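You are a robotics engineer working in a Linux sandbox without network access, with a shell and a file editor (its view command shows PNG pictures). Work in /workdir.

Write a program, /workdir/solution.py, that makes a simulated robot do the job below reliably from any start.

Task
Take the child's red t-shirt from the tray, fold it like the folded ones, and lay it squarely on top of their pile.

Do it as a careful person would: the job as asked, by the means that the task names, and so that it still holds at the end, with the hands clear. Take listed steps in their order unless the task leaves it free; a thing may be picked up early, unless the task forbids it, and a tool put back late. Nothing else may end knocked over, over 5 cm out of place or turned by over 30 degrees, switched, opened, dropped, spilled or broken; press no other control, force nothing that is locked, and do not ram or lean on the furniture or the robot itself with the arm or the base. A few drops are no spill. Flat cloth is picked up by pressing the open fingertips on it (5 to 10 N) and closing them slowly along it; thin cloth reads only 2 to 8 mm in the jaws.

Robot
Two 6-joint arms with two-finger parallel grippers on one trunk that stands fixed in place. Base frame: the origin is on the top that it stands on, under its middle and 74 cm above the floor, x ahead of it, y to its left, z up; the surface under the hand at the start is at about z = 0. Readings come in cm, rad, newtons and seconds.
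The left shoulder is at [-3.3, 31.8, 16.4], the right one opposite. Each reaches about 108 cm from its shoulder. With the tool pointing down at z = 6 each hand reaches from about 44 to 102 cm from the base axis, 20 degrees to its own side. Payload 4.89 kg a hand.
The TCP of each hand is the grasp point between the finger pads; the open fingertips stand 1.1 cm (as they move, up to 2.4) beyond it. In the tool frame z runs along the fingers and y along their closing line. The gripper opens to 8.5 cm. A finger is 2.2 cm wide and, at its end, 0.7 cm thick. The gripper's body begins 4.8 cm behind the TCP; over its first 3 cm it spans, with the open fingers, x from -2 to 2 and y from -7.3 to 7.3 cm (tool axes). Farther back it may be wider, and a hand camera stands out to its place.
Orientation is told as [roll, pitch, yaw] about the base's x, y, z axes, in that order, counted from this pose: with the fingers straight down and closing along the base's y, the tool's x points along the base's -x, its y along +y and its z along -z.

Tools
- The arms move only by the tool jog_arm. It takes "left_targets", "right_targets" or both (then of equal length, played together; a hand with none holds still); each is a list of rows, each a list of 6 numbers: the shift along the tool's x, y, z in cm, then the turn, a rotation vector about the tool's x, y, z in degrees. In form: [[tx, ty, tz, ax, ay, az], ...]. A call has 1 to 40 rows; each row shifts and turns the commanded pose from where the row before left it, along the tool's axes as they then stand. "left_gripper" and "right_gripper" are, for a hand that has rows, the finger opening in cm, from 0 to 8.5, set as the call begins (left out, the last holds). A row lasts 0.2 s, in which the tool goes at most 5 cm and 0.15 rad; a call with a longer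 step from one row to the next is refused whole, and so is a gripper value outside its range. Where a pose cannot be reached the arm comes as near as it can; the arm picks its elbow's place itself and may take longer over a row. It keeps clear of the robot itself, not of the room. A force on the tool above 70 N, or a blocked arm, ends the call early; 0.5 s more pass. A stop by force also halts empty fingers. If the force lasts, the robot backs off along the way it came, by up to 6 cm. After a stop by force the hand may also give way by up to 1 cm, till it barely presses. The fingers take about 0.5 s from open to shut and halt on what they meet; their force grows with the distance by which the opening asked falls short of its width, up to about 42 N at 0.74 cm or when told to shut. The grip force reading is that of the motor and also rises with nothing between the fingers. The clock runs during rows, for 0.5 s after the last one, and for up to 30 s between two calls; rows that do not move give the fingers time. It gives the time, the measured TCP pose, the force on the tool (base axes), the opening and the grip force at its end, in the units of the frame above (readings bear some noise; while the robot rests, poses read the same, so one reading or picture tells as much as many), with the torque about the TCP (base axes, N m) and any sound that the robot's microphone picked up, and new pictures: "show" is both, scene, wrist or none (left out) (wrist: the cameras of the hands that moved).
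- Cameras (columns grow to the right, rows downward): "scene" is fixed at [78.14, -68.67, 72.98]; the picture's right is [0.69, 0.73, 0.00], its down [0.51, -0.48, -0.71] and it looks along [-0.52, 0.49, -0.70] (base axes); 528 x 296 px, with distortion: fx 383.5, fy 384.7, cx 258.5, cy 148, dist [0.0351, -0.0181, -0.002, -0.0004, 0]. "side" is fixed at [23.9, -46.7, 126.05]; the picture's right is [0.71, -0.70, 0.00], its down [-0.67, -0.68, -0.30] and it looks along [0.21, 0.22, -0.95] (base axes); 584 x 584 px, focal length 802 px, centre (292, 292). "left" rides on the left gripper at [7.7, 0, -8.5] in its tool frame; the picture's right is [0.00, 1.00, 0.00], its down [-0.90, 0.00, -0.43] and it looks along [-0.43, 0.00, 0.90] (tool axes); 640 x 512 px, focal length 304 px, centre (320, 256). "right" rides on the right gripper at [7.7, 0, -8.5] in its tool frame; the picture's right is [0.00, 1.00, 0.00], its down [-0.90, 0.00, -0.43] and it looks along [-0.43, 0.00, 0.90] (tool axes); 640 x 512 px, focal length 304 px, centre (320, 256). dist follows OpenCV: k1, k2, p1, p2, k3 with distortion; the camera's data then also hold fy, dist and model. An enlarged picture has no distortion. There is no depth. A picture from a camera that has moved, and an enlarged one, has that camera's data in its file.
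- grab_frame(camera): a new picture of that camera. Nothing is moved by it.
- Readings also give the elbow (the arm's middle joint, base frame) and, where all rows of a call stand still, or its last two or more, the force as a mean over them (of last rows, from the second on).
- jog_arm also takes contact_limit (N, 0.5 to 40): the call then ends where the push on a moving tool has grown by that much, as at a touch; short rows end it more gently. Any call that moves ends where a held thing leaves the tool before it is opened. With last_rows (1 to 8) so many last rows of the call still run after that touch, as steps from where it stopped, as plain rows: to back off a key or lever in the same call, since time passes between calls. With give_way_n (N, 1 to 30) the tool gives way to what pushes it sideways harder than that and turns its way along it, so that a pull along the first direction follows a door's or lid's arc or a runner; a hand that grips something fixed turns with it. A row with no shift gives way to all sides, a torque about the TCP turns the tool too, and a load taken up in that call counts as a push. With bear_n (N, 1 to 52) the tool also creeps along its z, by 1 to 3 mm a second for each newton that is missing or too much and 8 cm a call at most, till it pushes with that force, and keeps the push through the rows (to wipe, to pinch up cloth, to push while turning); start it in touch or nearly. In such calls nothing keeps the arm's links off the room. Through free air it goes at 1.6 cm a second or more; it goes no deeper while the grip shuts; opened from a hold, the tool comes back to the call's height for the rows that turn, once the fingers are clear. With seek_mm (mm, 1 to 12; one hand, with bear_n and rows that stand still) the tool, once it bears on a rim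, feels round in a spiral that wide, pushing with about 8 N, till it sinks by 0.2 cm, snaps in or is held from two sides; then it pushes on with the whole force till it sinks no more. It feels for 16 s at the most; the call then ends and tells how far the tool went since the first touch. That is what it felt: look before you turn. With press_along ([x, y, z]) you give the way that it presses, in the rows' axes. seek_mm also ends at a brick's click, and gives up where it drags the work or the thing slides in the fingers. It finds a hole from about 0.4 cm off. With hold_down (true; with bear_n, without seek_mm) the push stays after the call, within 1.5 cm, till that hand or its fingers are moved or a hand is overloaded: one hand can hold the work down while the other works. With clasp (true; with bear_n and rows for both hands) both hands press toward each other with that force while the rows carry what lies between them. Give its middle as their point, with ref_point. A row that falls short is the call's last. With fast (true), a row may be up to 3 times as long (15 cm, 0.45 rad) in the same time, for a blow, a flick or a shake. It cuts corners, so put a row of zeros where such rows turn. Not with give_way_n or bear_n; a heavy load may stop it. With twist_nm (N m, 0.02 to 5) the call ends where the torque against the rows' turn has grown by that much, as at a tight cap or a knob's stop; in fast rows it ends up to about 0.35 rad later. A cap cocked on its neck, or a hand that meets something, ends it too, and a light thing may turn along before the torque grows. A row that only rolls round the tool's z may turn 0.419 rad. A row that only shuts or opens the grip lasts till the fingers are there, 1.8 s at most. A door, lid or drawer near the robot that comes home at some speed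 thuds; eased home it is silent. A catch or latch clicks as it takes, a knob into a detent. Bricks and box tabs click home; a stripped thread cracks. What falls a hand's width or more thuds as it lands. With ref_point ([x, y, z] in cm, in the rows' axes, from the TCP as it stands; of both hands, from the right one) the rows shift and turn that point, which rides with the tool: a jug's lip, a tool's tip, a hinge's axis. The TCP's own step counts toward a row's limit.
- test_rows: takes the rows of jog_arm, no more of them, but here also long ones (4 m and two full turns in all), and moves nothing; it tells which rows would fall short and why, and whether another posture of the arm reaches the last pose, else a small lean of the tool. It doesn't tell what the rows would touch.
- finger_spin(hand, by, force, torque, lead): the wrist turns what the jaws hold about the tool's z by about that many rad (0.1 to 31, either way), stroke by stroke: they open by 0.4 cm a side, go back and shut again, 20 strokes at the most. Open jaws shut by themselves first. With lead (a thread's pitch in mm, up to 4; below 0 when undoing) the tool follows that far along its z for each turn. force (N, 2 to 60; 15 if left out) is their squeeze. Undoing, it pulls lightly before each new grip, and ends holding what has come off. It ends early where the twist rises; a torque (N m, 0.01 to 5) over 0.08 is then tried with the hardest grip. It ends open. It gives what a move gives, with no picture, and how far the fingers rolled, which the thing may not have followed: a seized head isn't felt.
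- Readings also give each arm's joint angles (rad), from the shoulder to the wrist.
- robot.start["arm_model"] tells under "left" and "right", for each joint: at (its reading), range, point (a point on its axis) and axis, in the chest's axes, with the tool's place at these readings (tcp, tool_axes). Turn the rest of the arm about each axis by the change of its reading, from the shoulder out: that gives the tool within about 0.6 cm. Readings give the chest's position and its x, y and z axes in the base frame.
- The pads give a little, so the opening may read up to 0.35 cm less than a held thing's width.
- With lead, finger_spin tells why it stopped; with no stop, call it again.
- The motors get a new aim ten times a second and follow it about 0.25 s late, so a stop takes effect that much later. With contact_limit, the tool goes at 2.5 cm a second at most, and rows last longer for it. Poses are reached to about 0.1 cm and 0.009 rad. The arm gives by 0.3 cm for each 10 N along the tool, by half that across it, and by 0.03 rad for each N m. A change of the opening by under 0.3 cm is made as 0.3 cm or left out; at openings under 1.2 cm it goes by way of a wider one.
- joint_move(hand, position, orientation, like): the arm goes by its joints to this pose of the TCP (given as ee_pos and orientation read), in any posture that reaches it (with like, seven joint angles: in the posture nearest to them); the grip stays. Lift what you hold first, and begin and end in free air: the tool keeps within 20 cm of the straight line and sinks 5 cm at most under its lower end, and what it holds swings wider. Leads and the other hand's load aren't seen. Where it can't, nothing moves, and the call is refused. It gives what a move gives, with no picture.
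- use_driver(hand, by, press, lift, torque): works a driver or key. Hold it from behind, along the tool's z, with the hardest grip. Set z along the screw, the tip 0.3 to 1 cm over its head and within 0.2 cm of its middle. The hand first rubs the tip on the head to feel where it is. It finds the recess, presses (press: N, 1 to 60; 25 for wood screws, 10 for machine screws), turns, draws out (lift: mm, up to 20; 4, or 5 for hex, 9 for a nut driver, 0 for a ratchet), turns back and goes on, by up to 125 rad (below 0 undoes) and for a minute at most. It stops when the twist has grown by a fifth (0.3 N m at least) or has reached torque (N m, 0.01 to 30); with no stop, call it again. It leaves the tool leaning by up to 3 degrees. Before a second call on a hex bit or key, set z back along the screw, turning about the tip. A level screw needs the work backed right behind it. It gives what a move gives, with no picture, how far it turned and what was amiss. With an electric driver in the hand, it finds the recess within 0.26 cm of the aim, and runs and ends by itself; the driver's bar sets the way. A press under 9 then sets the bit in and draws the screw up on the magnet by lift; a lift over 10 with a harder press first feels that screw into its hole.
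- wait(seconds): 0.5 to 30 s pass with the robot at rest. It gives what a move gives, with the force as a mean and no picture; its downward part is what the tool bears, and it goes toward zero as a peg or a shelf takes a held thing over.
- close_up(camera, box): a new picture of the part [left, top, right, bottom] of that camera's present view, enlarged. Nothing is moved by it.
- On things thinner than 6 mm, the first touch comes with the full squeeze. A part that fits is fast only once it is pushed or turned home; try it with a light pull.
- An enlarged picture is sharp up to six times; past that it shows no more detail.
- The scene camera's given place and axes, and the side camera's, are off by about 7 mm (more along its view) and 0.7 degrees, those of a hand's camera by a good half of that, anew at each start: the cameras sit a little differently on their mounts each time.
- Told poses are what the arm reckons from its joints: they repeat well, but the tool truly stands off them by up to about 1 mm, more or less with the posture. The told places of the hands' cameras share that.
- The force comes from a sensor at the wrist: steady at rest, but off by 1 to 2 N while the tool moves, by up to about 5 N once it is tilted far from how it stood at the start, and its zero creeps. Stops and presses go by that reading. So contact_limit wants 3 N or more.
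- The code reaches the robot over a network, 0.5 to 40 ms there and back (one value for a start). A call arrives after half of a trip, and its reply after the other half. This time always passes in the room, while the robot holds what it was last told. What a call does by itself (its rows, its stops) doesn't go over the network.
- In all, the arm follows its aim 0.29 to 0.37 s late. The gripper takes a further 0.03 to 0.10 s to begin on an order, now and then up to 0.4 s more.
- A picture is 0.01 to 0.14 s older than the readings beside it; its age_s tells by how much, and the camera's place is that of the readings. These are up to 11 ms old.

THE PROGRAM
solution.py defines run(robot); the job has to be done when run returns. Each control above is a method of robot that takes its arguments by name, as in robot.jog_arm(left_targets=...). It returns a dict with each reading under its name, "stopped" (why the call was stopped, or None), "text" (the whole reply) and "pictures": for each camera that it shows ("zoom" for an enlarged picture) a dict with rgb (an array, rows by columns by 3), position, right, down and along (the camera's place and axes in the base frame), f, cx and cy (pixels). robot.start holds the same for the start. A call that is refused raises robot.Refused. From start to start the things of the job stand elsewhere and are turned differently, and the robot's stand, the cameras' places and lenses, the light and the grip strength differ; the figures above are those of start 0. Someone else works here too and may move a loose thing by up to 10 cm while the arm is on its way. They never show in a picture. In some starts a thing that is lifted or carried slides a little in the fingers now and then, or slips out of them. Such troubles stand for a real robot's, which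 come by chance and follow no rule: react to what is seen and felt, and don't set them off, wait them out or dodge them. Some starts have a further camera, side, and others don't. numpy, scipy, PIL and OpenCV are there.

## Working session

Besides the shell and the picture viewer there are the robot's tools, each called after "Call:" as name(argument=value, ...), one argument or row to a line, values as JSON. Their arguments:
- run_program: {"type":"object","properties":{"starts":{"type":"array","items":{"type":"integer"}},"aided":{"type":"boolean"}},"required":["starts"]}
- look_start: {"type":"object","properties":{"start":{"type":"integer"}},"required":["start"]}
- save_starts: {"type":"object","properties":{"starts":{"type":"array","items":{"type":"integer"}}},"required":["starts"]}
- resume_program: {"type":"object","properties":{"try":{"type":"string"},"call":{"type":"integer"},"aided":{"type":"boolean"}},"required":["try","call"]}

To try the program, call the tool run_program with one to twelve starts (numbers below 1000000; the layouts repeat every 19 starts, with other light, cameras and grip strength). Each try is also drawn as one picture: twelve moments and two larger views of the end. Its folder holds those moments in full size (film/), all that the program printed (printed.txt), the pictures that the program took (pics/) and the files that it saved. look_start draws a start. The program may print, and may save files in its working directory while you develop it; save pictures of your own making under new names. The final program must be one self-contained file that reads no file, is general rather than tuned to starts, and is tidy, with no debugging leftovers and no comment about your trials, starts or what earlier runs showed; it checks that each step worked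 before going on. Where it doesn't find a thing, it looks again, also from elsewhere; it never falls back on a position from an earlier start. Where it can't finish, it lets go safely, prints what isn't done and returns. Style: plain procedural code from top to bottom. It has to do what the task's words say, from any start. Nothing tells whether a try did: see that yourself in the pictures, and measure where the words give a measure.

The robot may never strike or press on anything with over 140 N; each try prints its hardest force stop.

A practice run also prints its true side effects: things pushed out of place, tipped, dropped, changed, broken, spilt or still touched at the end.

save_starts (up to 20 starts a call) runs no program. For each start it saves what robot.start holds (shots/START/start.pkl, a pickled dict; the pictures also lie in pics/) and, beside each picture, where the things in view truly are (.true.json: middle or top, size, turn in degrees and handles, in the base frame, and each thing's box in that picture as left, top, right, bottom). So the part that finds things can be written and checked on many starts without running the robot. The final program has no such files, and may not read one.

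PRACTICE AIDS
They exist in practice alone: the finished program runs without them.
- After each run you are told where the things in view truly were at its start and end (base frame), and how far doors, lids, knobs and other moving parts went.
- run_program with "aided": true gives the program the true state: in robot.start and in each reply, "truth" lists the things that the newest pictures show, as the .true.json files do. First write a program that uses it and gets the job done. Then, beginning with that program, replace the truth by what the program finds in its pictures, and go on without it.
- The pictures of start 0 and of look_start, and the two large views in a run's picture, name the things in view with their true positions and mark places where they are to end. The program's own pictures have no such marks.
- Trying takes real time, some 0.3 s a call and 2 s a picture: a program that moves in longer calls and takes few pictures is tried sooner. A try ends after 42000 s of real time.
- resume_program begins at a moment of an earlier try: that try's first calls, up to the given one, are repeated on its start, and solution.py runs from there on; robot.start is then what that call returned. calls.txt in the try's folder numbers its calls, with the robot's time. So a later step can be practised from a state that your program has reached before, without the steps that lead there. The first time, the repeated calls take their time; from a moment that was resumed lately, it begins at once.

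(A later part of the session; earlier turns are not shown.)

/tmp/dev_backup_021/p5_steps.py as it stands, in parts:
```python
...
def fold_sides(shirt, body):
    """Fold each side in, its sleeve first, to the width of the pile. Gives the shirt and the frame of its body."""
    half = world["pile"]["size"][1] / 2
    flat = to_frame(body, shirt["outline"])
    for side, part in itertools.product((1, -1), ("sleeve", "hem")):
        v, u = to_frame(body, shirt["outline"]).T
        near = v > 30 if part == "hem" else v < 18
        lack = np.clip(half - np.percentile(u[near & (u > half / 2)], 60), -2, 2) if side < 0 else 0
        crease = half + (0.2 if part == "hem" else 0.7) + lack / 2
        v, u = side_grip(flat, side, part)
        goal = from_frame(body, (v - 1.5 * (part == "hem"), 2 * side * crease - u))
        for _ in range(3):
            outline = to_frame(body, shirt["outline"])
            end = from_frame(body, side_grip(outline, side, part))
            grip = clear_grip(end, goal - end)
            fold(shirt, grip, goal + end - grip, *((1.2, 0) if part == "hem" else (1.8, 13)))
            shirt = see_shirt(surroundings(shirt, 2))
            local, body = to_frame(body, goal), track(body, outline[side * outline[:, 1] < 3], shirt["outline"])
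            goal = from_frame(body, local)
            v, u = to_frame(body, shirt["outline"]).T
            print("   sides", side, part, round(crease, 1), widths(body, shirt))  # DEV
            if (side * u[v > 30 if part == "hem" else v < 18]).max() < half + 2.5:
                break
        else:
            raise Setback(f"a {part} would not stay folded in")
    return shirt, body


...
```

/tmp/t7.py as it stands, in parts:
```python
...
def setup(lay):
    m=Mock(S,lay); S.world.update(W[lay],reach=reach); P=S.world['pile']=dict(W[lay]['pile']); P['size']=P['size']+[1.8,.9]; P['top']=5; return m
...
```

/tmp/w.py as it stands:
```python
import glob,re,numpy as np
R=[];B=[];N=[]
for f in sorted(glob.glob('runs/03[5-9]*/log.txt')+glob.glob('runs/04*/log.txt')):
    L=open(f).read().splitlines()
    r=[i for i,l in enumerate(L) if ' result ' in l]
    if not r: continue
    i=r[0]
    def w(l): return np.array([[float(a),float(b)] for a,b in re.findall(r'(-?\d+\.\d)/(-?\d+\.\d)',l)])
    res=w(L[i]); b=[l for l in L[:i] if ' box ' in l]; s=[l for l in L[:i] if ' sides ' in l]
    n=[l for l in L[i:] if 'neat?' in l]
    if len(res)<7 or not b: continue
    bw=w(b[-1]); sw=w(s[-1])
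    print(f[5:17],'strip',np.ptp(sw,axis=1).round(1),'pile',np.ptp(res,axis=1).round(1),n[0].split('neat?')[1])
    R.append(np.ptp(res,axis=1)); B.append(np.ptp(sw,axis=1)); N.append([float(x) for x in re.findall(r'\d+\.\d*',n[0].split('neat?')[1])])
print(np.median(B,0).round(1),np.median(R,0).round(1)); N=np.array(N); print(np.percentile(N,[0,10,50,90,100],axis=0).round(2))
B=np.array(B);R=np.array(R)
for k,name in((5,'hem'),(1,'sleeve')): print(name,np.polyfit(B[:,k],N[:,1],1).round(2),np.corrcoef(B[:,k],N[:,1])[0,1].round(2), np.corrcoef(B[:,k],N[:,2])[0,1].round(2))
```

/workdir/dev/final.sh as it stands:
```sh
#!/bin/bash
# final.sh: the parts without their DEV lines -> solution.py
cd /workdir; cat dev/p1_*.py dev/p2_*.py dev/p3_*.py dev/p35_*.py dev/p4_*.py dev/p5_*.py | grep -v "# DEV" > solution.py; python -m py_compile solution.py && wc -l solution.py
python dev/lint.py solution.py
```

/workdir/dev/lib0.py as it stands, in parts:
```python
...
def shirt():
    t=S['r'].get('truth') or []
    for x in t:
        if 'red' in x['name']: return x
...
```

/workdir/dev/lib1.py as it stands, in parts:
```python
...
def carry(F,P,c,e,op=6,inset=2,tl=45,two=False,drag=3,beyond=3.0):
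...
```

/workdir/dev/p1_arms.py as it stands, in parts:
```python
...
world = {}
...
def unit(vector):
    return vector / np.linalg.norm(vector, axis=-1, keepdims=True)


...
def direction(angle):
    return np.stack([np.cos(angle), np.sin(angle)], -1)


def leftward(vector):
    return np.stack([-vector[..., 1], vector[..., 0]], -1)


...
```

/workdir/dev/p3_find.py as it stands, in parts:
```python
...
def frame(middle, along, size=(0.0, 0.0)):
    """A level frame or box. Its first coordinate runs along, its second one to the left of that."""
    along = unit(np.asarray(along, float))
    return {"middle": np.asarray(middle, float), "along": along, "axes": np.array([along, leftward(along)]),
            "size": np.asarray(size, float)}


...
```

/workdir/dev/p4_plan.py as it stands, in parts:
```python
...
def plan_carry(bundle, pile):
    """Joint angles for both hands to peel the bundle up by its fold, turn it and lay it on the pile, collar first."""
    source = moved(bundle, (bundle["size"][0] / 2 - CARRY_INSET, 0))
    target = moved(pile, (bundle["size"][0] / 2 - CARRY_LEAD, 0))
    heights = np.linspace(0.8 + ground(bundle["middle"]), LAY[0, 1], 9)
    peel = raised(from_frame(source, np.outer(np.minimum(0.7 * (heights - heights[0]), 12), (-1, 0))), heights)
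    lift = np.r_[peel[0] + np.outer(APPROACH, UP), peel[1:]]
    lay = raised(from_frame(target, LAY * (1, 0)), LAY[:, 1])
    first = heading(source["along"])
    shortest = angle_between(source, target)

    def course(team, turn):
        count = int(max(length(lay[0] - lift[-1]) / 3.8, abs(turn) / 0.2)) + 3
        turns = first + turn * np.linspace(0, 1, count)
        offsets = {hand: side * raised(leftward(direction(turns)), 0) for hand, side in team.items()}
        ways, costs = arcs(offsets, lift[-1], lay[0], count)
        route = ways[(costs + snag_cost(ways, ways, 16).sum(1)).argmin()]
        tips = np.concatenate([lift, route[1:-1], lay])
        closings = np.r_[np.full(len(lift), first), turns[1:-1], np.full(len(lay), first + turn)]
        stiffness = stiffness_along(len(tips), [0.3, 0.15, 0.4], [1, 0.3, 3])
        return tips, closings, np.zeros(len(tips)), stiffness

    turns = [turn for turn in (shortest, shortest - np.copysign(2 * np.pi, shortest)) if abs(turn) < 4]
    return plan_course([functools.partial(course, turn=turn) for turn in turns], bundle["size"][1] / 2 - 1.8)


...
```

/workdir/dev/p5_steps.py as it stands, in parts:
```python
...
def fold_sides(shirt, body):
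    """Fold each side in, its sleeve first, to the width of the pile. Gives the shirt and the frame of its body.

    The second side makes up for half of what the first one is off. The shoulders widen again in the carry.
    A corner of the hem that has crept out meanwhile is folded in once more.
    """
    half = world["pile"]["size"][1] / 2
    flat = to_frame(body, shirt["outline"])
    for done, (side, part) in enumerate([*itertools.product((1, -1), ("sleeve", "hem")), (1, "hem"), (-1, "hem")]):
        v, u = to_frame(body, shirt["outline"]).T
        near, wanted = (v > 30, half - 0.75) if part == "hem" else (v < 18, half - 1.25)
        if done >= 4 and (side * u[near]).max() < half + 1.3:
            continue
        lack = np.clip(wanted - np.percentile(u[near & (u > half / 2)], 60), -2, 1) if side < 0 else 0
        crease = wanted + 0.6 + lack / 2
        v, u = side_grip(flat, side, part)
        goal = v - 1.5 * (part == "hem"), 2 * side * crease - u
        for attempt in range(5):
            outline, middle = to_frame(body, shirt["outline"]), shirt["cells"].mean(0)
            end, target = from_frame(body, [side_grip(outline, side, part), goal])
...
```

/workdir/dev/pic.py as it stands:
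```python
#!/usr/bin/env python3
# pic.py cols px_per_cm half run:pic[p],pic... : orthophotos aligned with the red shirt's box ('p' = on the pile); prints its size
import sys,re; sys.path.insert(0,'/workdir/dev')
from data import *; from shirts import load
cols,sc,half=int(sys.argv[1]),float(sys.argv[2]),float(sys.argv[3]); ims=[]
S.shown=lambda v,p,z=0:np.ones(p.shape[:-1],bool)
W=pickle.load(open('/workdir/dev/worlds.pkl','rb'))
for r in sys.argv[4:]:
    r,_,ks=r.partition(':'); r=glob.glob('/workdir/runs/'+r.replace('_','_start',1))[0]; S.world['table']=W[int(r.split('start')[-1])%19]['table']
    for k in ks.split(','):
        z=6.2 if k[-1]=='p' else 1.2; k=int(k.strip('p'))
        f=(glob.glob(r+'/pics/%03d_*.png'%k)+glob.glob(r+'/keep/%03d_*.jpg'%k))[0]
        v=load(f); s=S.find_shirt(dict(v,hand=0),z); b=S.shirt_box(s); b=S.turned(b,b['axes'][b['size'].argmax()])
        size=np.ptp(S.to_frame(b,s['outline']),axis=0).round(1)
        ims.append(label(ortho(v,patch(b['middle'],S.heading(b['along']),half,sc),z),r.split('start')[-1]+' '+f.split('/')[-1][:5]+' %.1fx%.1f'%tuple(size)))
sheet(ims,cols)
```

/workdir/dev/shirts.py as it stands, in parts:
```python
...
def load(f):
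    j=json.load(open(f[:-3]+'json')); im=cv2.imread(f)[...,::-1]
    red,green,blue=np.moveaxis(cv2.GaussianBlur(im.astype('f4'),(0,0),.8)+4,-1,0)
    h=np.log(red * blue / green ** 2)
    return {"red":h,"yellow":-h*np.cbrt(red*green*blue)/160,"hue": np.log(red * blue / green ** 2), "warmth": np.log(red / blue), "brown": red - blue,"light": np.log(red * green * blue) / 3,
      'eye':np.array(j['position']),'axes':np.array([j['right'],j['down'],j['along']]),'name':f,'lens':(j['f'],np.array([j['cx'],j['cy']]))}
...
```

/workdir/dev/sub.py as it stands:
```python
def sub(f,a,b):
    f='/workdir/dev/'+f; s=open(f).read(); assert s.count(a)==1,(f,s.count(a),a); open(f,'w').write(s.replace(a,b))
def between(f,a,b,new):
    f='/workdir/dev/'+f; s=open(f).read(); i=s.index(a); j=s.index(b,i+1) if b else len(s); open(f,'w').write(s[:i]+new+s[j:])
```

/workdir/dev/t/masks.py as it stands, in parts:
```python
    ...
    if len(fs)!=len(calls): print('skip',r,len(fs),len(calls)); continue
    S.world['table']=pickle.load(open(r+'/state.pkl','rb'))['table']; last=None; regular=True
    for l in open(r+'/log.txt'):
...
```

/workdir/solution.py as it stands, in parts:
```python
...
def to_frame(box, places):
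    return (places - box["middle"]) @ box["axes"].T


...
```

```bash
cd /workdir; sed -i 's/if len(res)<7 or not b: continue/if len(res)<7 or not b or not n: continue/' /tmp/w.py; python /tmp/w.py
```

```text
038_start609 strip [16.4 16.8 16.9 17.2 17.5 17.4 16.9] pile [18.1 18.9 18.3 18.1 18.  17.1 17.3]  [22.5 19.1] 0.917
038_start613 strip [15.5 18.6 17.9 18.6 18.9 17.8 16.4] pile [18.  20.7 21.5 20.9 19.1 18.8 15.5]  [22.  21.6] 0.87
038_start614 strip [15.2 16.3 16.1 16.2 16.9 17.5 17.9] pile [17.8 19.1 19.3 18.9 17.6 16.4 16.2]  [22.1 19.3] 0.875
038_start621 strip [16.  16.7 16.9 17.3 17.3 16.9 16.6] pile [17.1 17.6 18.1 17.5 17.1 17.3 16.9]  [22.9 18.3] 0.899
038_start623 strip [16.  16.3 17.2 18.1 19.1 17.9 18.2] pile [17.  18.4 19.  18.7 18.1 18.5 17.8]  [22.8 19.4] 0.91
039_start632 strip [15.2 15.6 15.7 16.3 17.2 17.  17.9] pile [19.2 19.7 18.9 17.5 17.2 17.  16.3]  [22.3 19.9] 0.879
039_start635 strip [17.2 16.8 16.1 16.1 16.6 18.  18.5] pile [19.3 20.  20.2 19.  17.8 17.3 15.9]  [23.8 20.7] 0.86
039_start645 strip [16.9 17.3 17.8 17.8 17.9 17.3 17. ] pile [19.6 20.8 20.  19.6 19.1 18.  17.4]  [21.7 20.8] 0.89
039_start651 strip [16.5 17.1 15.7 16.1 16.7 16.3 15.8] pile [17.3 19.2 19.5 19.1 18.7 16.8 14.3]  [22.8 20. ] 0.887
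039_start654 strip [15.1 15.9 16.5 17.2 17.5 17.  16.8] pile [20.3 20.7 19.4 18.7 17.7 17.  16. ]  [21.7 21.2] 0.857
039_start664 strip [17.  17.5 17.5 18.1 19.  18.2 17.3] pile [18.2 19.2 20.  19.2 18.6 18.3 18.4]  [23.2 20.1] 0.887
040_start627 strip [15.8 16.2 16.6 17.5 17.4 16.3 15.7] pile [18.1 18.4 18.4 17.6 17.6 17.6 17.6]  [23.5 18.6] 0.922
040_start629 strip [16.5 16.6 16.8 16.9 17.3 17.  17. ] pile [19.5 19.4 19.3 19.  18.3 17.8 17.4]  [22.2 19.7] 0.925
040_start631 strip [15.4 16.  16.5 17.2 17.9 17.6 17.2] pile [17.6 19.4 19.3 18.7 17.9 17.1 16.2]  [22.6 19.6] 0.888
040_start641 strip [17.  17.3 17.5 17.2 16.4 16.2 16. ] pile [18.5 18.6 18.1 17.8 17.6 17.6 17.3]  [22.4 18.9] 0.902
040_start673 strip [15.3 15.6 16.2 17.  17.1 16.4 17.6] pile [16.  19.8 20.3 19.1 18.3 17.8 17. ]  [24.  20.6] 0.839
040_start683 strip [16.7 16.9 17.5 18.8 17.5 15.9 16.1] pile [18.7 19.3 19.8 19.3 18.9 18.8 19.4]  [23.6 20.2] 0.897
042_start705 strip [17.3 17.5 17.4 17.7 17.6 17.4 16.9] pile [20.2 20.3 20.5 20.  19.3 18.6 18. ]  [22.4 20.7] 0.909
042_start708 strip [16.8 17.2 17.  17.4 17.  16.3 15.6] pile [20.  21.4 21.6 21.6 20.7 18.1 18.1]  [21.4 22.2] 0.888
042_start712 strip [16.6 17.1 17.5 18.2 18.6 18.3 17.6] pile [17.8 19.7 19.5 18.9 18.9 18.8 19.1]  [23.6 19.9] 0.901
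042_start716 strip [16.4 16.4 16.1 16.1 16.1 16.3 16.8] pile [17.1 18.2 17.5 17.  16.2 16.3 15.8]  [21.7 18.4] 0.873
042_start719 strip [15.6 16.4 16.6 17.1 17.5 16.6 15.6] pile [17.2 19.1 19.  18.5 18.5 18.2 17.8]  [22.7 19.4] 0.91
042_start720 strip [15.5 15.9 16.4 17.4 18.1 17.7 18.3] pile [17.5 20.3 19.8 19.2 18.3 18.1 17.7]  [22.5 20.4] 0.879
042_start721 strip [16.7 16.7 16.4 16.9 17.6 19.9 20.5] pile [19.3 19.4 22.3 21.1 19.8 17.4 17. ]  [22.5 22.8] 0.832
[16.4 16.7 16.7 17.2 17.5 17.2 17. ] [18.1 19.4 19.4 19.  18.3 17.7 17.3]
[[21.4  18.3   0.83]
 [21.7  18.69  0.86]
 [22.5  19.95  0.89]
 [23.6  21.48  0.91]
 [24.   22.8   0.92]]
hem [ 0.55 10.62] 0.44 -0.34
sleeve [ 0.44 12.69] 0.27 0.17
```

```bash
cd /workdir; cat dev/t/t6.py | head -50; grep -n "def folding_cost" -A28 dev/p4_plan.py; grep -n "def plan_delivery" -A32 dev/p4_plan.py; grep "carry\|  pile\|pinch" runs/040_start629/log.txt | tail -8; nproc
```

```text
import os
from t7 import *
SH=np.array([(2.4,16),(-25.5,16),(-25,20),(-31,22),(-37.5,15),(-41.6,6)]); SH=np.r_[SH,(SH*[1,-1])[::-1]]
SL=np.array([(1,23),(-10,16),(-30,15)]); SL=np.r_[SL,(SL*[1,-1])[::-1]]
def site(r): s=r[1]; return f"{s['kind']} {s['side']*s['order']} {s['middle']} {np.degrees(S.heading(s['along'])):.0f}"
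def draw(lay,sites):
    im=np.full((330,330,3),255,'u1'); c=S.world['table']['middle']*[1,.4]
    px=lambda P:(165-2.1*(np.array(P)-c)[...,::-1]).astype('i4')
    box=lambda b,m=0:S.from_frame(b,np.array([(1,1),(1,-1),(-1,-1),(-1,1)])*(b['size']/2+m))
    for P,col in[(box(S.world['table']),(0,0,0)),(box(S.world['tray']),(128,128,128)),(box(S.world['pile']),(0,180,220)),(box(S.world['pile'],2.6),(0,180,220))]+sites: cv2.polylines(im,[px(P)],True,col,1,cv2.LINE_AA)
    for p,r in(((6,42),7.6),((6,-42),7.6),((0,0),5.4)): cv2.circle(im,tuple(map(int,px(p))),int(r*2.1),(0,0,0))
    cv2.imwrite(f'/tmp/site{lay:02}.png',label(im,lay))
for lay in map(int,sys.argv[1:]):
    if not os.path.exists(f'/workdir/shots/{lay}/start.pkl'): print('no',lay); continue
    m=setup(lay); t0=time.time(); P=[]
    t=truth(lay)['wash tray']; F=S.frame(t['centre'][:2],S.direction(np.radians(t['yaw']-97)))
    r,x=q(S.plan_pass,'sleeves',S.from_frame(F,[(-6,8),(6.6,-6.9)]),42,1); o=[lay,r and site(r),x.split('planned')[-1]]
    if r and r[1]['kind']=='relay': r,x=q(S.plan_pass,'sleeves',S.from_frame(r[1],[(0,21),(0,-21)])[::r[1]['side']],42,1); o+=[r and site(r),x.split('planned')[-1]]
    if r:
        P+=[(S.from_frame(r[1],SL),(255,128,0))]
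        t1=time.time(); r,x=q(S.plan_pass,'hem',S.from_frame(r[1],[(-24.5,-13.5),(-24.5,13.5)]),28,1); o+=[r and site(r),r and q(S.folding_cost,r[1])[1][14:],x.split('planned')[-1],round(time.time()-t0)]
    if r:
        P+=[(S.from_frame(r[1],SH),(0,0,255))]; B=S.frame(S.from_frame(r[1],(-7,0)),-r[1]['along'],S.FOLDED); c,G=S.plan_delivery(B,S.world['pile'])
        o+=['direct %.0f'%S.plan_carry(B,S.world['pile'])[0],'goal (%.0f,%.0f) %.0f carry %.0f'%(*G['middle'],np.degrees(S.heading(G['along'])),S.plan_carry(B,G)[0])]
        P+=[(S.from_frame(G,np.array([(1,1),(1,-1),(-1,-1),(-1,1)])*S.BOARD/2),(0,160,0))]
    print(*[str(k)[:60] for k in o],sep=' | ',flush=True); draw(lay,P)
517:def folding_cost(site):
518-    """What the folds and the carry to the pile cost over the usual, if the shirt's hem is laid down at this site."""
519-    moves = [[(v, side * u), (v, side * (18 - u))] for v, u in ((-28.5, 19), (-4, 13.5)) for side in (1, -1)]
520-    costs = [plan_fold(*from_frame(site, move), 1.5)[0] for move in moves]
521-    costs.append(plan_fold(*from_frame(site, [(-39.5, 0), (-1, 0)]), 2.4, 6.8)[0] - 10)
522-    delivery, goal = plan_delivery(frame(from_frame(site, (-7, 0)), -site["along"], FOLDED), world["pile"])
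523-    costs = np.clip(np.multiply(costs + [delivery - 10], (1.4, 1.4, 1, 1, 1, 1)), 0, 180)
524-    print("      folding", np.round(costs, 1))  # DEV
525-    return np.sum(0.3 * costs + 0.008 * costs ** 2) + SLIDE_COST * (goal is not world["pile"] or delivery > 54)
507:def plan_delivery(bundle, pile):
508-    """The cost of getting the bundle onto the pile, and the frame in which the pile must stand for that."""
509-    best = plan_carry(bundle, pile)[0], pile
510-    for rough_cost, goal in board_sites(bundle, pile) if best[0] > 70 else ():
511-        if rough_cost + 25 < best[0]:
512-            cost = rough_cost + plan_carry(bundle, goal)[0]
513-            best = min(best, (cost, goal), key=lambda choice: choice[0])
514-    return best
515-
516-
517-def folding_cost(site):
518-    """What the folds and the carry to the pile cost over the usual, if the shirt's hem is laid down at this site."""
519-    moves = [[(v, side * u), (v, side * (18 - u))] for v, u in ((-28.5, 19), (-4, 13.5)) for side in (1, -1)]
520-    costs = [plan_fold(*from_frame(site, move), 1.5)[0] for move in moves]
521-    costs.append(plan_fold(*from_frame(site, [(-39.5, 0), (-1, 0)]), 2.4, 6.8)[0] - 10)
522-    delivery, goal = plan_delivery(frame(from_frame(site, (-7, 0)), -site["along"], FOLDED), world["pile"])
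523-    costs = np.clip(np.multiply(costs + [delivery - 10], (1.4, 1.4, 1, 1, 1, 1)), 0, 180)
524-    print("      folding", np.round(costs, 1))  # DEV
525-    return np.sum(0.3 * costs + 0.008 * costs ** 2) + SLIDE_COST * (goal is not world["pile"] or delivery > 54)
279.1 3140    pinch [('left', 0.31, [-14.3, 14.3, 2.6], 0)]
299.0 3396    pinch [('left', 0.37, [-56.7, 10.2, 2.8], 0)]
320.1 3610    pinch [('left', 0.24, [-34.4, -3.7, 2.6], 0)]
361.9 3856    pinch [('left', 0.27, [-44.7, 35.6, 2.8], 0), ('right', 0.27, [-54.8, 26.1, 2.8], 15)]
377.0 4006    pile (array([-17.6,  49.2]), array([22.8, 18.9]), np.float64(45.0))
461.1 4229    pile (array([-47.2,  31. ]), array([22.8 , 18.65]), np.float64(141.0))
461.1 4230 carry 33.8 [23.3 17.5]
488.5 4507    pinch [('left', 0.61, [-28.6, 19.1, 3.3], 0), ('right', 0.82, [-38.6, 9.6, 3.2], 0)]
2
```

```bash
cd /workdir; cat dev/t/t7.py | head -30; cat > dev/t/n1.py <<'EOF'
from t7 import *
import glob,re
done=set()
fs=sorted(glob.glob('/workdir/runs/03[89]*/log.txt')+glob.glob('/workdir/runs/04*/log.txt'))[::-1]
for f in fs:
    n=int(f.split('start')[1].split('/')[0]); lay=n%19
    if lay%2!=int(sys.argv[1]) or lay in done: continue
    L=open(f).read().splitlines(); c=[i for i,l in enumerate(L) if ' carry ' in l]
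    if not c: continue
    i=c[0]; num=lambda s:[float(x) for x in re.findall(r'-?\d+\.\d*',s.replace('float64',''))]
    p=num([l for l in L[:i] if '  pile (' in l][-1].split('pile')[1]); g=num([l for l in L[i:] if 'pinch [' in l][0].split('pinch')[1]); k=num(L[i].split('carry')[1])
    done.add(lay); setup(lay); st=pickle.load(open(f[:-7]+'state.pkl','rb')); S.world['tray']=st['tray']
    pile=S.frame(p[:2],S.direction(np.radians(p[4])),p[2:4]); S.world['pile']=pile
    a,b=np.array(g[1:3]),np.array(g[5:7]); fo=num([l for l in L[:i] if ' fold [' in l][-1].split('fold')[1])
    al=S.leftward(S.unit(a-b)); al=al*np.sign(al@(np.array(fo[:2])-fo[2:4]))
    print(n,lay,k,[round(S.plan_carry(S.frame((a+b)/2-al*(k[1]/2-S.CARRY_INSET),al,(k[1],w)),pile)[0],1) for w in (18,17,16,15,14)],flush=True)
EOF
cd dev/t; (timeout 500 python n1.py 0 > /tmp/n0.txt 2>&1 &); timeout 500 python n1.py 1; sleep 5; cat /tmp/n0.txt
```

```text
import sys,time,io,contextlib; sys.path.insert(0,'/workdir/dev')
from data import *
from mock import Mock
W=pickle.load(open('/workdir/dev/worlds.pkl','rb')); reach=pickle.load(open('/workdir/dev/reach.pkl','rb'))
def q(f,*a):
    b=io.StringIO()
    with contextlib.redirect_stdout(b):
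        try: r=f(*a)
        except S.Setback as e: r=None; print('FAIL')
    x=b.getvalue()
    for k in ['np.float64','   option','   alone',"'",'[',']','(',')',',']: x=x.replace(k,'')
    return r,x.replace('left ','L').replace('right ','R').replace('\n',';')
def folds(site):
    o=[]
    for s in(1,-1):
        for a,b,h in(((-30,20),(-30,-2),1.8),((-.7,15.3),(-2.2,3),1.2)):
            o.append(q(S.plan_fold,S.from_frame(site,[a[0],s*a[1]]),S.from_frame(site,[b[0],s*b[1]]),h)[1])
    o.append(q(S.plan_fold,S.from_frame(site,[-.5,0]),S.from_frame(site,[-34,0]),2.4)[1])
    B=S.frame(S.from_frame(site,[-29.7,0]),site['along'],(25,18)); o.append(' carry'+q(S.plan_carry,B,S.world['pile'])[1]); return ''.join(o)
def setup(lay):
    m=Mock(S,lay); S.world.update(W[lay],reach=reach); P=S.world['pile']=dict(W[lay]['pile']); S.world.update(trail={},sites={},keep_off=S.KEEP_OFF,setbacks=0,doubt=False,offsets=dict.fromkeys(S.HANDS,np.zeros(3))); return m
if __name__=='__main__':
  for lay in map(int,sys.argv[1:]):
    setup(lay); first=S.frame((-46,30),S.direction(np.radians(135)))
    for c,site in S.best_sites('hem',30.5,1)[:9]:
        o=S.pass_options('hem',S.from_frame(first,[(0,15),(0,-15)]),30.5,{1:[(c,site)]})
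        t=time.time(); x=q(S.best_pass,'hem',o[:1])[1]; t1=time.time()
        print(lay,x,folds(site),round(t1-t,1),round(time.time()-t1,1))
720 17 [0.7, 22.1, 18.0] [np.float64(0.7), np.float64(6.0), np.float64(17.8), np.float64(24.8), np.float64(45.0)]
716 13 [42.6, 22.2, 16.5] [np.float64(35.5), np.float64(37.9), np.float64(41.2), np.float64(48.1), np.float64(48.7)]
712 9 [0.2, 24.0, 18.0] [np.float64(0.2), np.float64(9.0), np.float64(15.3), np.float64(22.9), np.float64(19.3)]
708 5 [52.2, 22.4, 19.5] [np.float64(46.3), inf, inf, np.float64(53.8), np.float64(55.9)]
623 15 [1.8, 22.8, 18.0] [np.float64(1.9), np.float64(5.9), np.float64(16.3), np.float64(23.2), np.float64(20.0)]
609 1 [4.7, 21.2, 17.0] [np.float64(0.0), np.float64(4.8), np.float64(15.7), np.float64(22.6), np.float64(19.3)]
721 18 [38.2, 22.5, 18.0] [np.float64(33.6), np.float64(37.6), np.float64(45.2), np.float64(53.2), np.float64(65.6)]
719 16 [26.7, 23.9, 17.0] [np.float64(18.7), np.float64(23.5), np.float64(30.2), np.float64(30.8), np.float64(33.3)]
705 2 [32.9, 23.4, 17.5] [np.float64(29.5), np.float64(32.1), np.float64(36.5), np.float64(46.9), np.float64(49.4)]
673 8 [74.2, 23.7, 17.0] [np.float64(59.0), np.float64(73.6), np.float64(74.4), np.float64(82.3), np.float64(96.0)]
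641 14 [26.5, 23.1, 17.0] [np.float64(21.1), np.float64(23.6), np.float64(29.0), np.float64(30.5), np.float64(31.6)]
631 4 [0.0, 23.9, 17.5] [np.float64(0.0), np.float64(4.5), np.float64(15.7), np.float64(22.5), np.float64(22.1)]
627 0 [8.7, 23.8, 17.0] [np.float64(3.3), np.float64(8.8), np.float64(16.9), np.float64(24.5), np.float64(21.5)]
```

```bash
cd /workdir/dev; cat > /tmp/e1.py <<'EOF'
from sub import *
f='p5_steps.py'
sub(f,'''The shoulders widen again in the carry.
''','''The shirt widens again in the carry.
''')
sub(f,'''    flat = to_frame(body, shirt["outline"])
''','''    flat, wanted = to_frame(body, shirt["outline"]), half - 1.25
''')
sub(f,'''        near, wanted = (v > 30, half - 0.75) if part == "hem" else (v < 18, half - 1.25)
''','''        near = v > 30 if part == "hem" else v < 18
''')
sub('p4_plan.py','bundle["size"][1] / 2 - 1.8)','bundle["size"][1] / 2 - 1.5)')
EOF
PYTHONPATH=. python /tmp/e1.py; cd ..; dev/final.sh; diff dev/old/final043.py solution.py; cp solution.py dev/old/final044.py
```

```text
1730 solution.py
unused top: set()
1132c1132
<     return plan_course([functools.partial(course, turn=turn) for turn in turns], bundle["size"][1] / 2 - 1.8)
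---
>     return plan_course([functools.partial(course, turn=turn) for turn in turns], bundle["size"][1] / 2 - 1.5)
1549c1549
<     The second side makes up for half of what the first one is off. The shoulders widen again in the carry.
---
>     The second side makes up for half of what the first one is off. The shirt widens again in the carry.
1553c1553
<     flat = to_frame(body, shirt["outline"])
---
>     flat, wanted = to_frame(body, shirt["outline"]), half - 1.25
1556c1556
<         near, wanted = (v > 30, half - 0.75) if part == "hem" else (v < 18, half - 1.25)
---
>         near = v > 30 if part == "hem" else v < 18
```

Call:
run_program(
  starts=[728,729,730,731,732,733],
)

```text
start 728: the program ran to its end; ended at 431 s after 155 calls; force stops 0; side effects: none; picture: runs/044_start728/film.png
truly, at the start (base frame, cm): small red t-shirt middle [35.6, -1.0, 3.9], its own corners (two of the hem, then the upper outer ends) [[38.4, 2.6, 0.7], [35.0, 0.2, 0.5], [27.2, 0.9, 0.5], [44.1, -6.9, 0.5]], the middle of its top edge [32.7, -5.8, 1.1], 20% lying open
truly, at the end (base frame, cm): small red t-shirt middle [-47.8, 22.4, 1.7], its own corners (two of the hem, then the upper outer ends) [[-54.2, 21.8, 0.5], [-49.5, 26.3, 1.3], [-45.5, 28.9, 2.1], [-52.5, 15.2, 1.0]], the middle of its top edge [-56.5, 29.5, 0.5], 28% lying open
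Trying again, because the left hand did not get where it was to go (out of reach).
Not done: laying the shirt neatly on the pile, because the hands have no way to the pile.

start 729: the program ran to its end; ended at 570 s after 213 calls; force stops 0; side effects: none; picture: runs/044_start729/film.png
truly, at the start (base frame, cm): small red t-shirt middle [37.9, 0.0, 3.9], its own corners (two of the hem, then the upper outer ends) [[40.3, 4.0, 0.7], [37.2, 1.1, 0.5], [29.4, 0.7, 0.5], [47.2, -4.7, 0.5]], the middle of its top edge [35.8, -5.1, 1.1], 21% lying open; wash tray middle [38.2, -0.7, 1.6], turned 142.0 degrees
truly, at the end (base frame, cm): small red t-shirt middle [-17.5, 49.7, 6.4], its own corners (two of the hem, then the upper outer ends) [[-22.8, 41.9, 5.9], [-23.5, 45.3, 6.3], [-21.5, 52.6, 6.8], [-20.2, 47.0, 5.8]], the middle of its top edge [-25.0, 42.1, 5.1], 27% lying open; folded t-shirt middle [-17.1, 48.8, 3.9], turned 134.0 degrees; folded t-shirt middle [-17.7, 49.5, 1.8], turned 132.0 degrees; linen board middle [-17.4, 49.2, 0.4], turned 133.0 degrees
The shirt lies on the pile, 21.8 by 18.8 cm and within 0.7 cm of its edges.

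start 730: the program ran to its end; ended at 325 s after 132 calls; force stops 0; side effects: none; picture: runs/044_start730/film.png
truly, at the start (base frame, cm): small red t-shirt middle [68.3, -27.9, 3.9], its own corners (two of the hem, then the upper outer ends) [[71.6, -24.6, 0.7], [67.9, -26.6, 0.5], [60.2, -24.9, 0.5], [76.1, -34.8, 0.5]], the middle of its top edge [64.9, -32.2, 1.1], 20% lying open; folded t-shirt middle [17.8, 15.1, 3.9], turned 157.0 degrees
truly, at the end (base frame, cm): small red t-shirt middle [18.2, 15.9, 6.4], its own corners (two of the hem, then the upper outer ends) [[17.2, 6.4, 6.4], [11.4, 11.6, 6.0], [11.5, 16.0, 5.9], [24.5, 9.1, 6.5]], the middle of its top edge [13.8, 5.9, 5.1], 27% lying open; folded t-shirt middle [17.8, 15.2, 3.9], turned 157.0 degrees; folded t-shirt middle [17.1, 15.6, 1.8], turned 155.0 degrees; linen board middle [17.4, 15.5, 0.4], turned 156.0 degrees
The shirt lies on the pile, 22.6 by 19.7 cm and within 0.4 cm of its edges.

start 731: the program ran to its end; ended at 303 s after 130 calls; force stops 0; side effects: none; picture: runs/044_start731/film.png
truly, at the start (base frame, cm): small red t-shirt middle [50.1, -37.6, 3.9], its own corners (two of the hem, then the upper outer ends) [[54.7, -36.5, 0.7], [50.5, -36.3, 0.5], [44.7, -31.0, 0.5], [53.4, -47.5, 0.5]], the middle of its top edge [45.0, -39.7, 1.1], 20% lying open; wash tray middle [49.8, -38.3, 1.6], turned 97.0 degrees
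truly, at the end (base frame, cm): small red t-shirt middle [52.2, 35.3, 6.3], its own corners (two of the hem, then the upper outer ends) [[44.3, 30.9, 6.1], [44.7, 39.6, 5.9], [47.3, 41.1, 5.9], [52.2, 33.7, 5.7]], the middle of its top edge [41.4, 32.5, 5.1], 27% lying open; folded t-shirt middle [51.5, 35.0, 3.9], turned 93.0 degrees; folded t-shirt middle [51.4, 35.7, 1.8], turned 91.0 degrees; linen board middle [51.6, 35.5, 0.4], turned 92.0 degrees
The shirt lies on the pile, 23.0 by 19.5 cm and within 0.7 cm of its edges.

start 732: the program ran to its end; ended at 295 s after 127 calls; force stops 0; side effects: none; picture: runs/044_start732/film.png
truly, at the start (base frame, cm): small red t-shirt middle [42.1, -35.6, 3.9], its own corners (two of the hem, then the upper outer ends) [[46.7, -34.8, 0.7], [42.5, -34.3, 0.5], [37.2, -28.5, 0.5], [44.4, -45.7, 0.5]], the middle of its top edge [36.8, -37.2, 1.1], 21% lying open; wash tray middle [41.7, -36.2, 1.6], turned 92.0 degrees
truly, at the end (base frame, cm): small red t-shirt middle [44.1, 34.5, 6.3], its own corners (two of the hem, then the upper outer ends) [[35.7, 32.3, 6.4], [37.1, 37.6, 5.8], [43.0, 40.9, 5.9], [41.4, 29.6, 6.6]], the middle of its top edge [32.9, 34.6, 5.1], 28% lying open; folded t-shirt middle [43.7, 34.2, 3.9], turned 90.0 degrees; folded t-shirt middle [43.8, 35.1, 1.8], turned 87.0 degrees; linen board middle [43.8, 34.7, 0.4], turned 89.0 degrees
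The shirt lies on the pile, 22.9 by 19.6 cm and within 0.7 cm of its edges.

start 733: the program ran to its end; ended at 565 s after 215 calls; force stops 0; side effects: none; picture: runs/044_start733/film.png
truly, at the start (base frame, cm): small red t-shirt middle [31.3, 0.3, 3.9], its own corners (two of the hem, then the upper outer ends) [[34.9, 3.3, 0.7], [31.1, 1.6, 0.5], [23.5, 3.9, 0.5], [38.5, -7.2, 0.5]], the middle of its top edge [27.6, -3.7, 1.1], 20% lying open; wash tray middle [31.3, -0.4, 1.6], turned 122.0 degrees
truly, at the end (base frame, cm): small red t-shirt middle [-19.8, 49.6, 6.1], its own corners (two of the hem, then the upper outer ends) [[-24.4, 43.1, 5.9], [-27.8, 47.6, 5.9], [-23.3, 52.8, 6.8], [-16.5, 41.3, 2.8]], the middle of its top edge [-29.0, 42.6, 5.1], 28% lying open; folded t-shirt middle [-22.2, 51.1, 3.9], turned 122.0 degrees; folded t-shirt middle [-22.6, 52.1, 1.8], turned 119.0 degrees; linen board middle [-22.1, 50.7, 0.4], turned 120.0 degrees
Trying again, because the arms have no clear way.
The shirt lies on the pile, 23.4 by 18.7 cm and within 1.5 cm of its edges.
```

```bash
cd /workdir; for d in runs/044_*; do echo $d $(ls $d/pics | grep png | sed 's/.png//; s/_left/l/; s/_right/r/' | tr '\n' ' '); done; tail -50 runs/044_start733/calls.txt | cut -c1-150
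```

```text
runs/044_start728 000l 000r 000_scene 000_side 004l 007l 012r 015r 017r 020l 023l 026r 028l 031r 036l 056r 061l 074l 076r 080l 092r 093_zoom 098l 108l 110l 120l 123l 132l 135l 144l 149l 160l 162l 166l 182l
runs/044_start729 000l 000r 000_scene 000_side 004l 007l 012r 015r 017r 020l 023l 026r 028l 031r 036l 056l 063l 075l 077l 081l 094l 095_zoom 099l 109l 111l 121l 124l 134l 136l 146l 151l 162l 165l 166l 178l 188l 199l 200l 205l 218l 230l 241l 250l
runs/044_start730 000l 000r 000_scene 000_side 004l 007l 012r 015r 017r 020l 022l 025r 030l 050r 054l 067l 068_zoom 072r 083r 088l 098l 100l 104l 114l 116l 126l 130l 142r 144l 148l 161l
runs/044_start731 000l 000r 000_scene 000_side 004l 007l 012r 015r 017r 020l 022l 025r 029l 050r 054l 067r 070r 071_zoom 075l 085l 087l 098l 100l 110l 113l 123l 126l 138l 140l 142l 146l 160l
runs/044_start732 000l 000r 000_scene 000_side 004l 007l 012r 015r 017r 020l 022l 024r 028l 049r 053l 066r 067_zoom 071l 082l 084l 094l 096l 107l 109l 119l 123l 135l 137l 140l 154l
runs/044_start733 000l 000r 000_scene 000_side 004l 007l 012r 015r 017r 020l 023l 026r 028l 031r 036l 056r 061l 074l 076r 080l 093r 094_zoom 099l 109l 111l 121l 123l 133l 135l 145l 150l 161l 163l 164l 178l 189l 199l 201l 205l 221l 232l 241l 251l
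166 454.4 s jog_arm
167 454.4 s grab_frame
168 455.6 s jog_arm
169 455.6 s grab_frame
170 461.7 s jog_arm
171 470.3 s jog_arm
172 472.5 s jog_arm
173 472.5 s grab_frame
174 473.8 s jog_arm
175 475.8 s jog_arm
176 477.8 s jog_arm
177 478.8 s jog_arm
178 480.8 s jog_arm
179 489.4 s jog_arm
180 492.3 s jog_arm
181 493.9 s jog_arm
182 494.7 s jog_arm
183 496.4 s jog_arm
184 501.1 s jog_arm
185 502.8 s jog_arm
186 505.3 s jog_arm
187 505.3 s grab_frame
188 514.4 s jog_arm
189 516.0 s jog_arm
190 519.6 s jog_arm
191 522.3 s jog_arm
192 523.5 s jog_arm
193 524.5 s jog_arm
194 525.3 s jog_arm
195 526.7 s jog_arm
196 530.6 s jog_arm
197 530.6 s grab_frame
198 534.2 s jog_arm
199 536.0 s jog_arm
200 537.4 s jog_arm
201 538.4 s jog_arm
202 540.6 s jog_arm
203 541.4 s jog_arm
204 542.8 s jog_arm
205 545.1 s jog_arm
206 545.1 s grab_frame
207 554.3 s jog_arm
208 556.1 s jog_arm
209 557.5 s jog_arm
210 558.4 s jog_arm
211 561.0 s jog_arm
212 561.8 s jog_arm
213 563.2 s jog_arm
214 565.3 s jog_arm
215 565.3 s grab_frame
```

View /workdir/runs/044_start728/film.png

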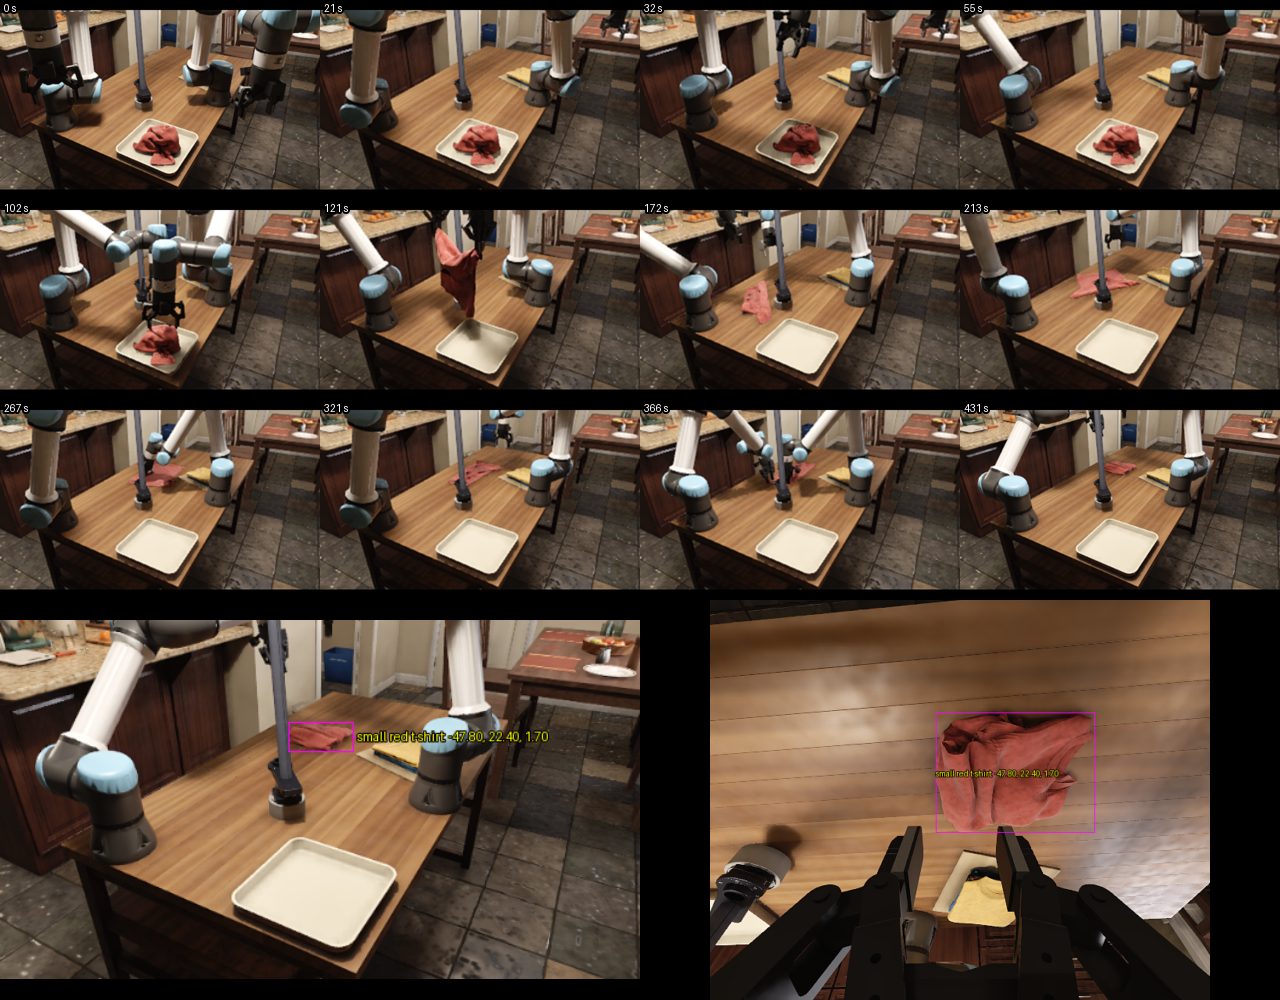

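View /workdir/runs/044_start733/film.png

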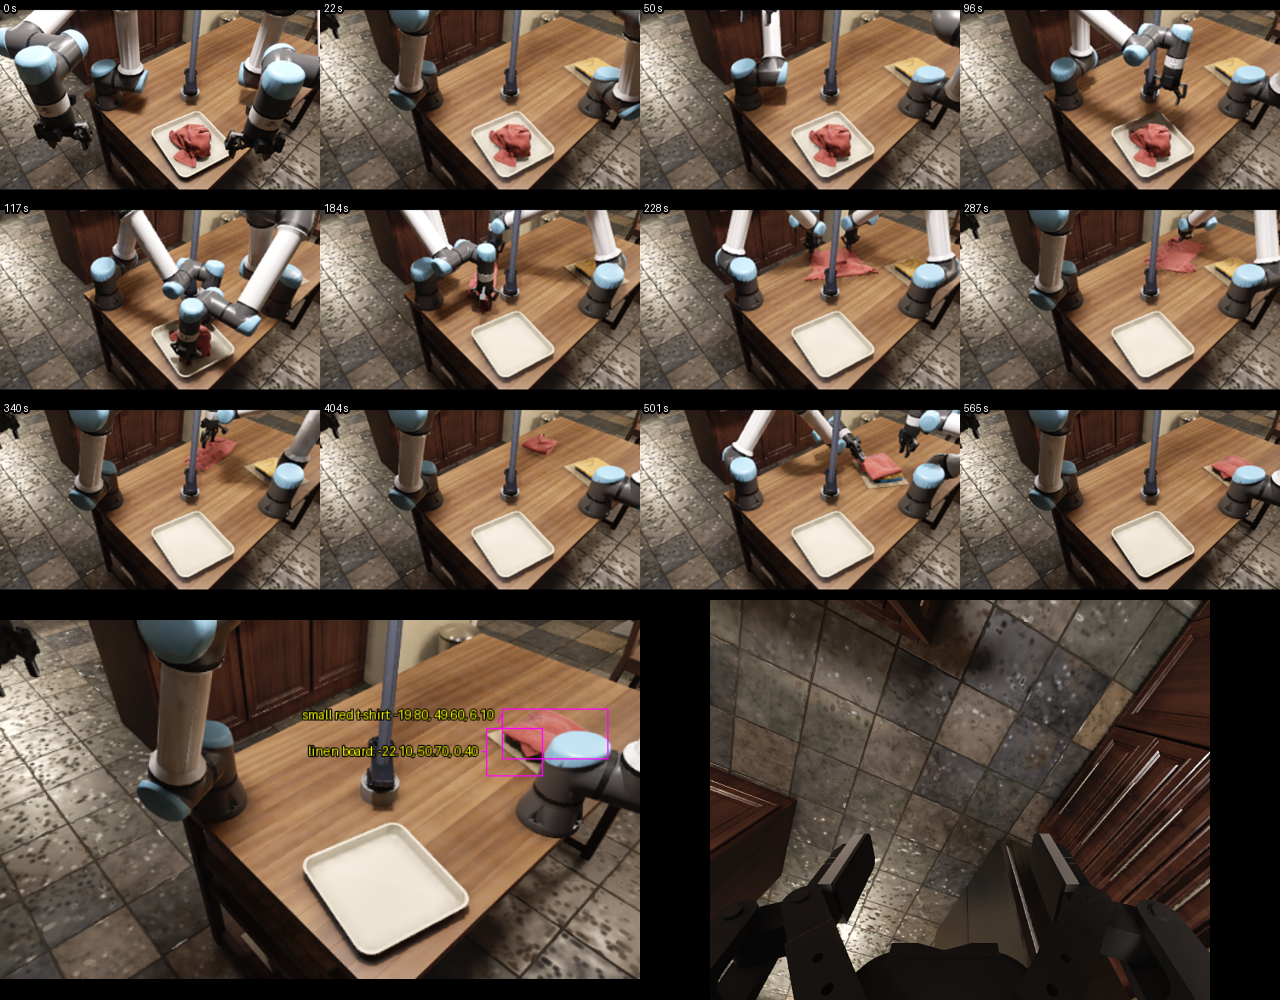

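```bash
cd /workdir; python dev/pic.py 5 7.5 22 044_728:144,160,182 044_733:145,161 044_733:221p,232p,241p,251p 044_729:250p 044_730:161p 044_731:160p 044_732:154p; tail -25 runs/044_start728/calls.txt
```

```text
131 377.1 s jog_arm
132 379.9 s jog_arm
133 379.9 s grab_frame
134 382.4 s jog_arm
135 382.4 s grab_frame
136 390.5 s jog_arm
137 392.8 s jog_arm
138 392.8 s grab_frame
139 394.4 s jog_arm
140 396.5 s jog_arm
141 398.7 s jog_arm
142 399.8 s jog_arm
143 402.0 s jog_arm
144 410.2 s jog_arm
145 411.1 s jog_arm
146 412.0 s jog_arm
147 412.9 s jog_arm
148 413.8 s jog_arm
149 421.5 s jog_arm
150 423.1 s jog_arm
151 424.8 s jog_arm
152 427.1 s jog_arm
153 427.1 s grab_frame
154 429.4 s jog_arm
155 431.1 s jog_arm
```

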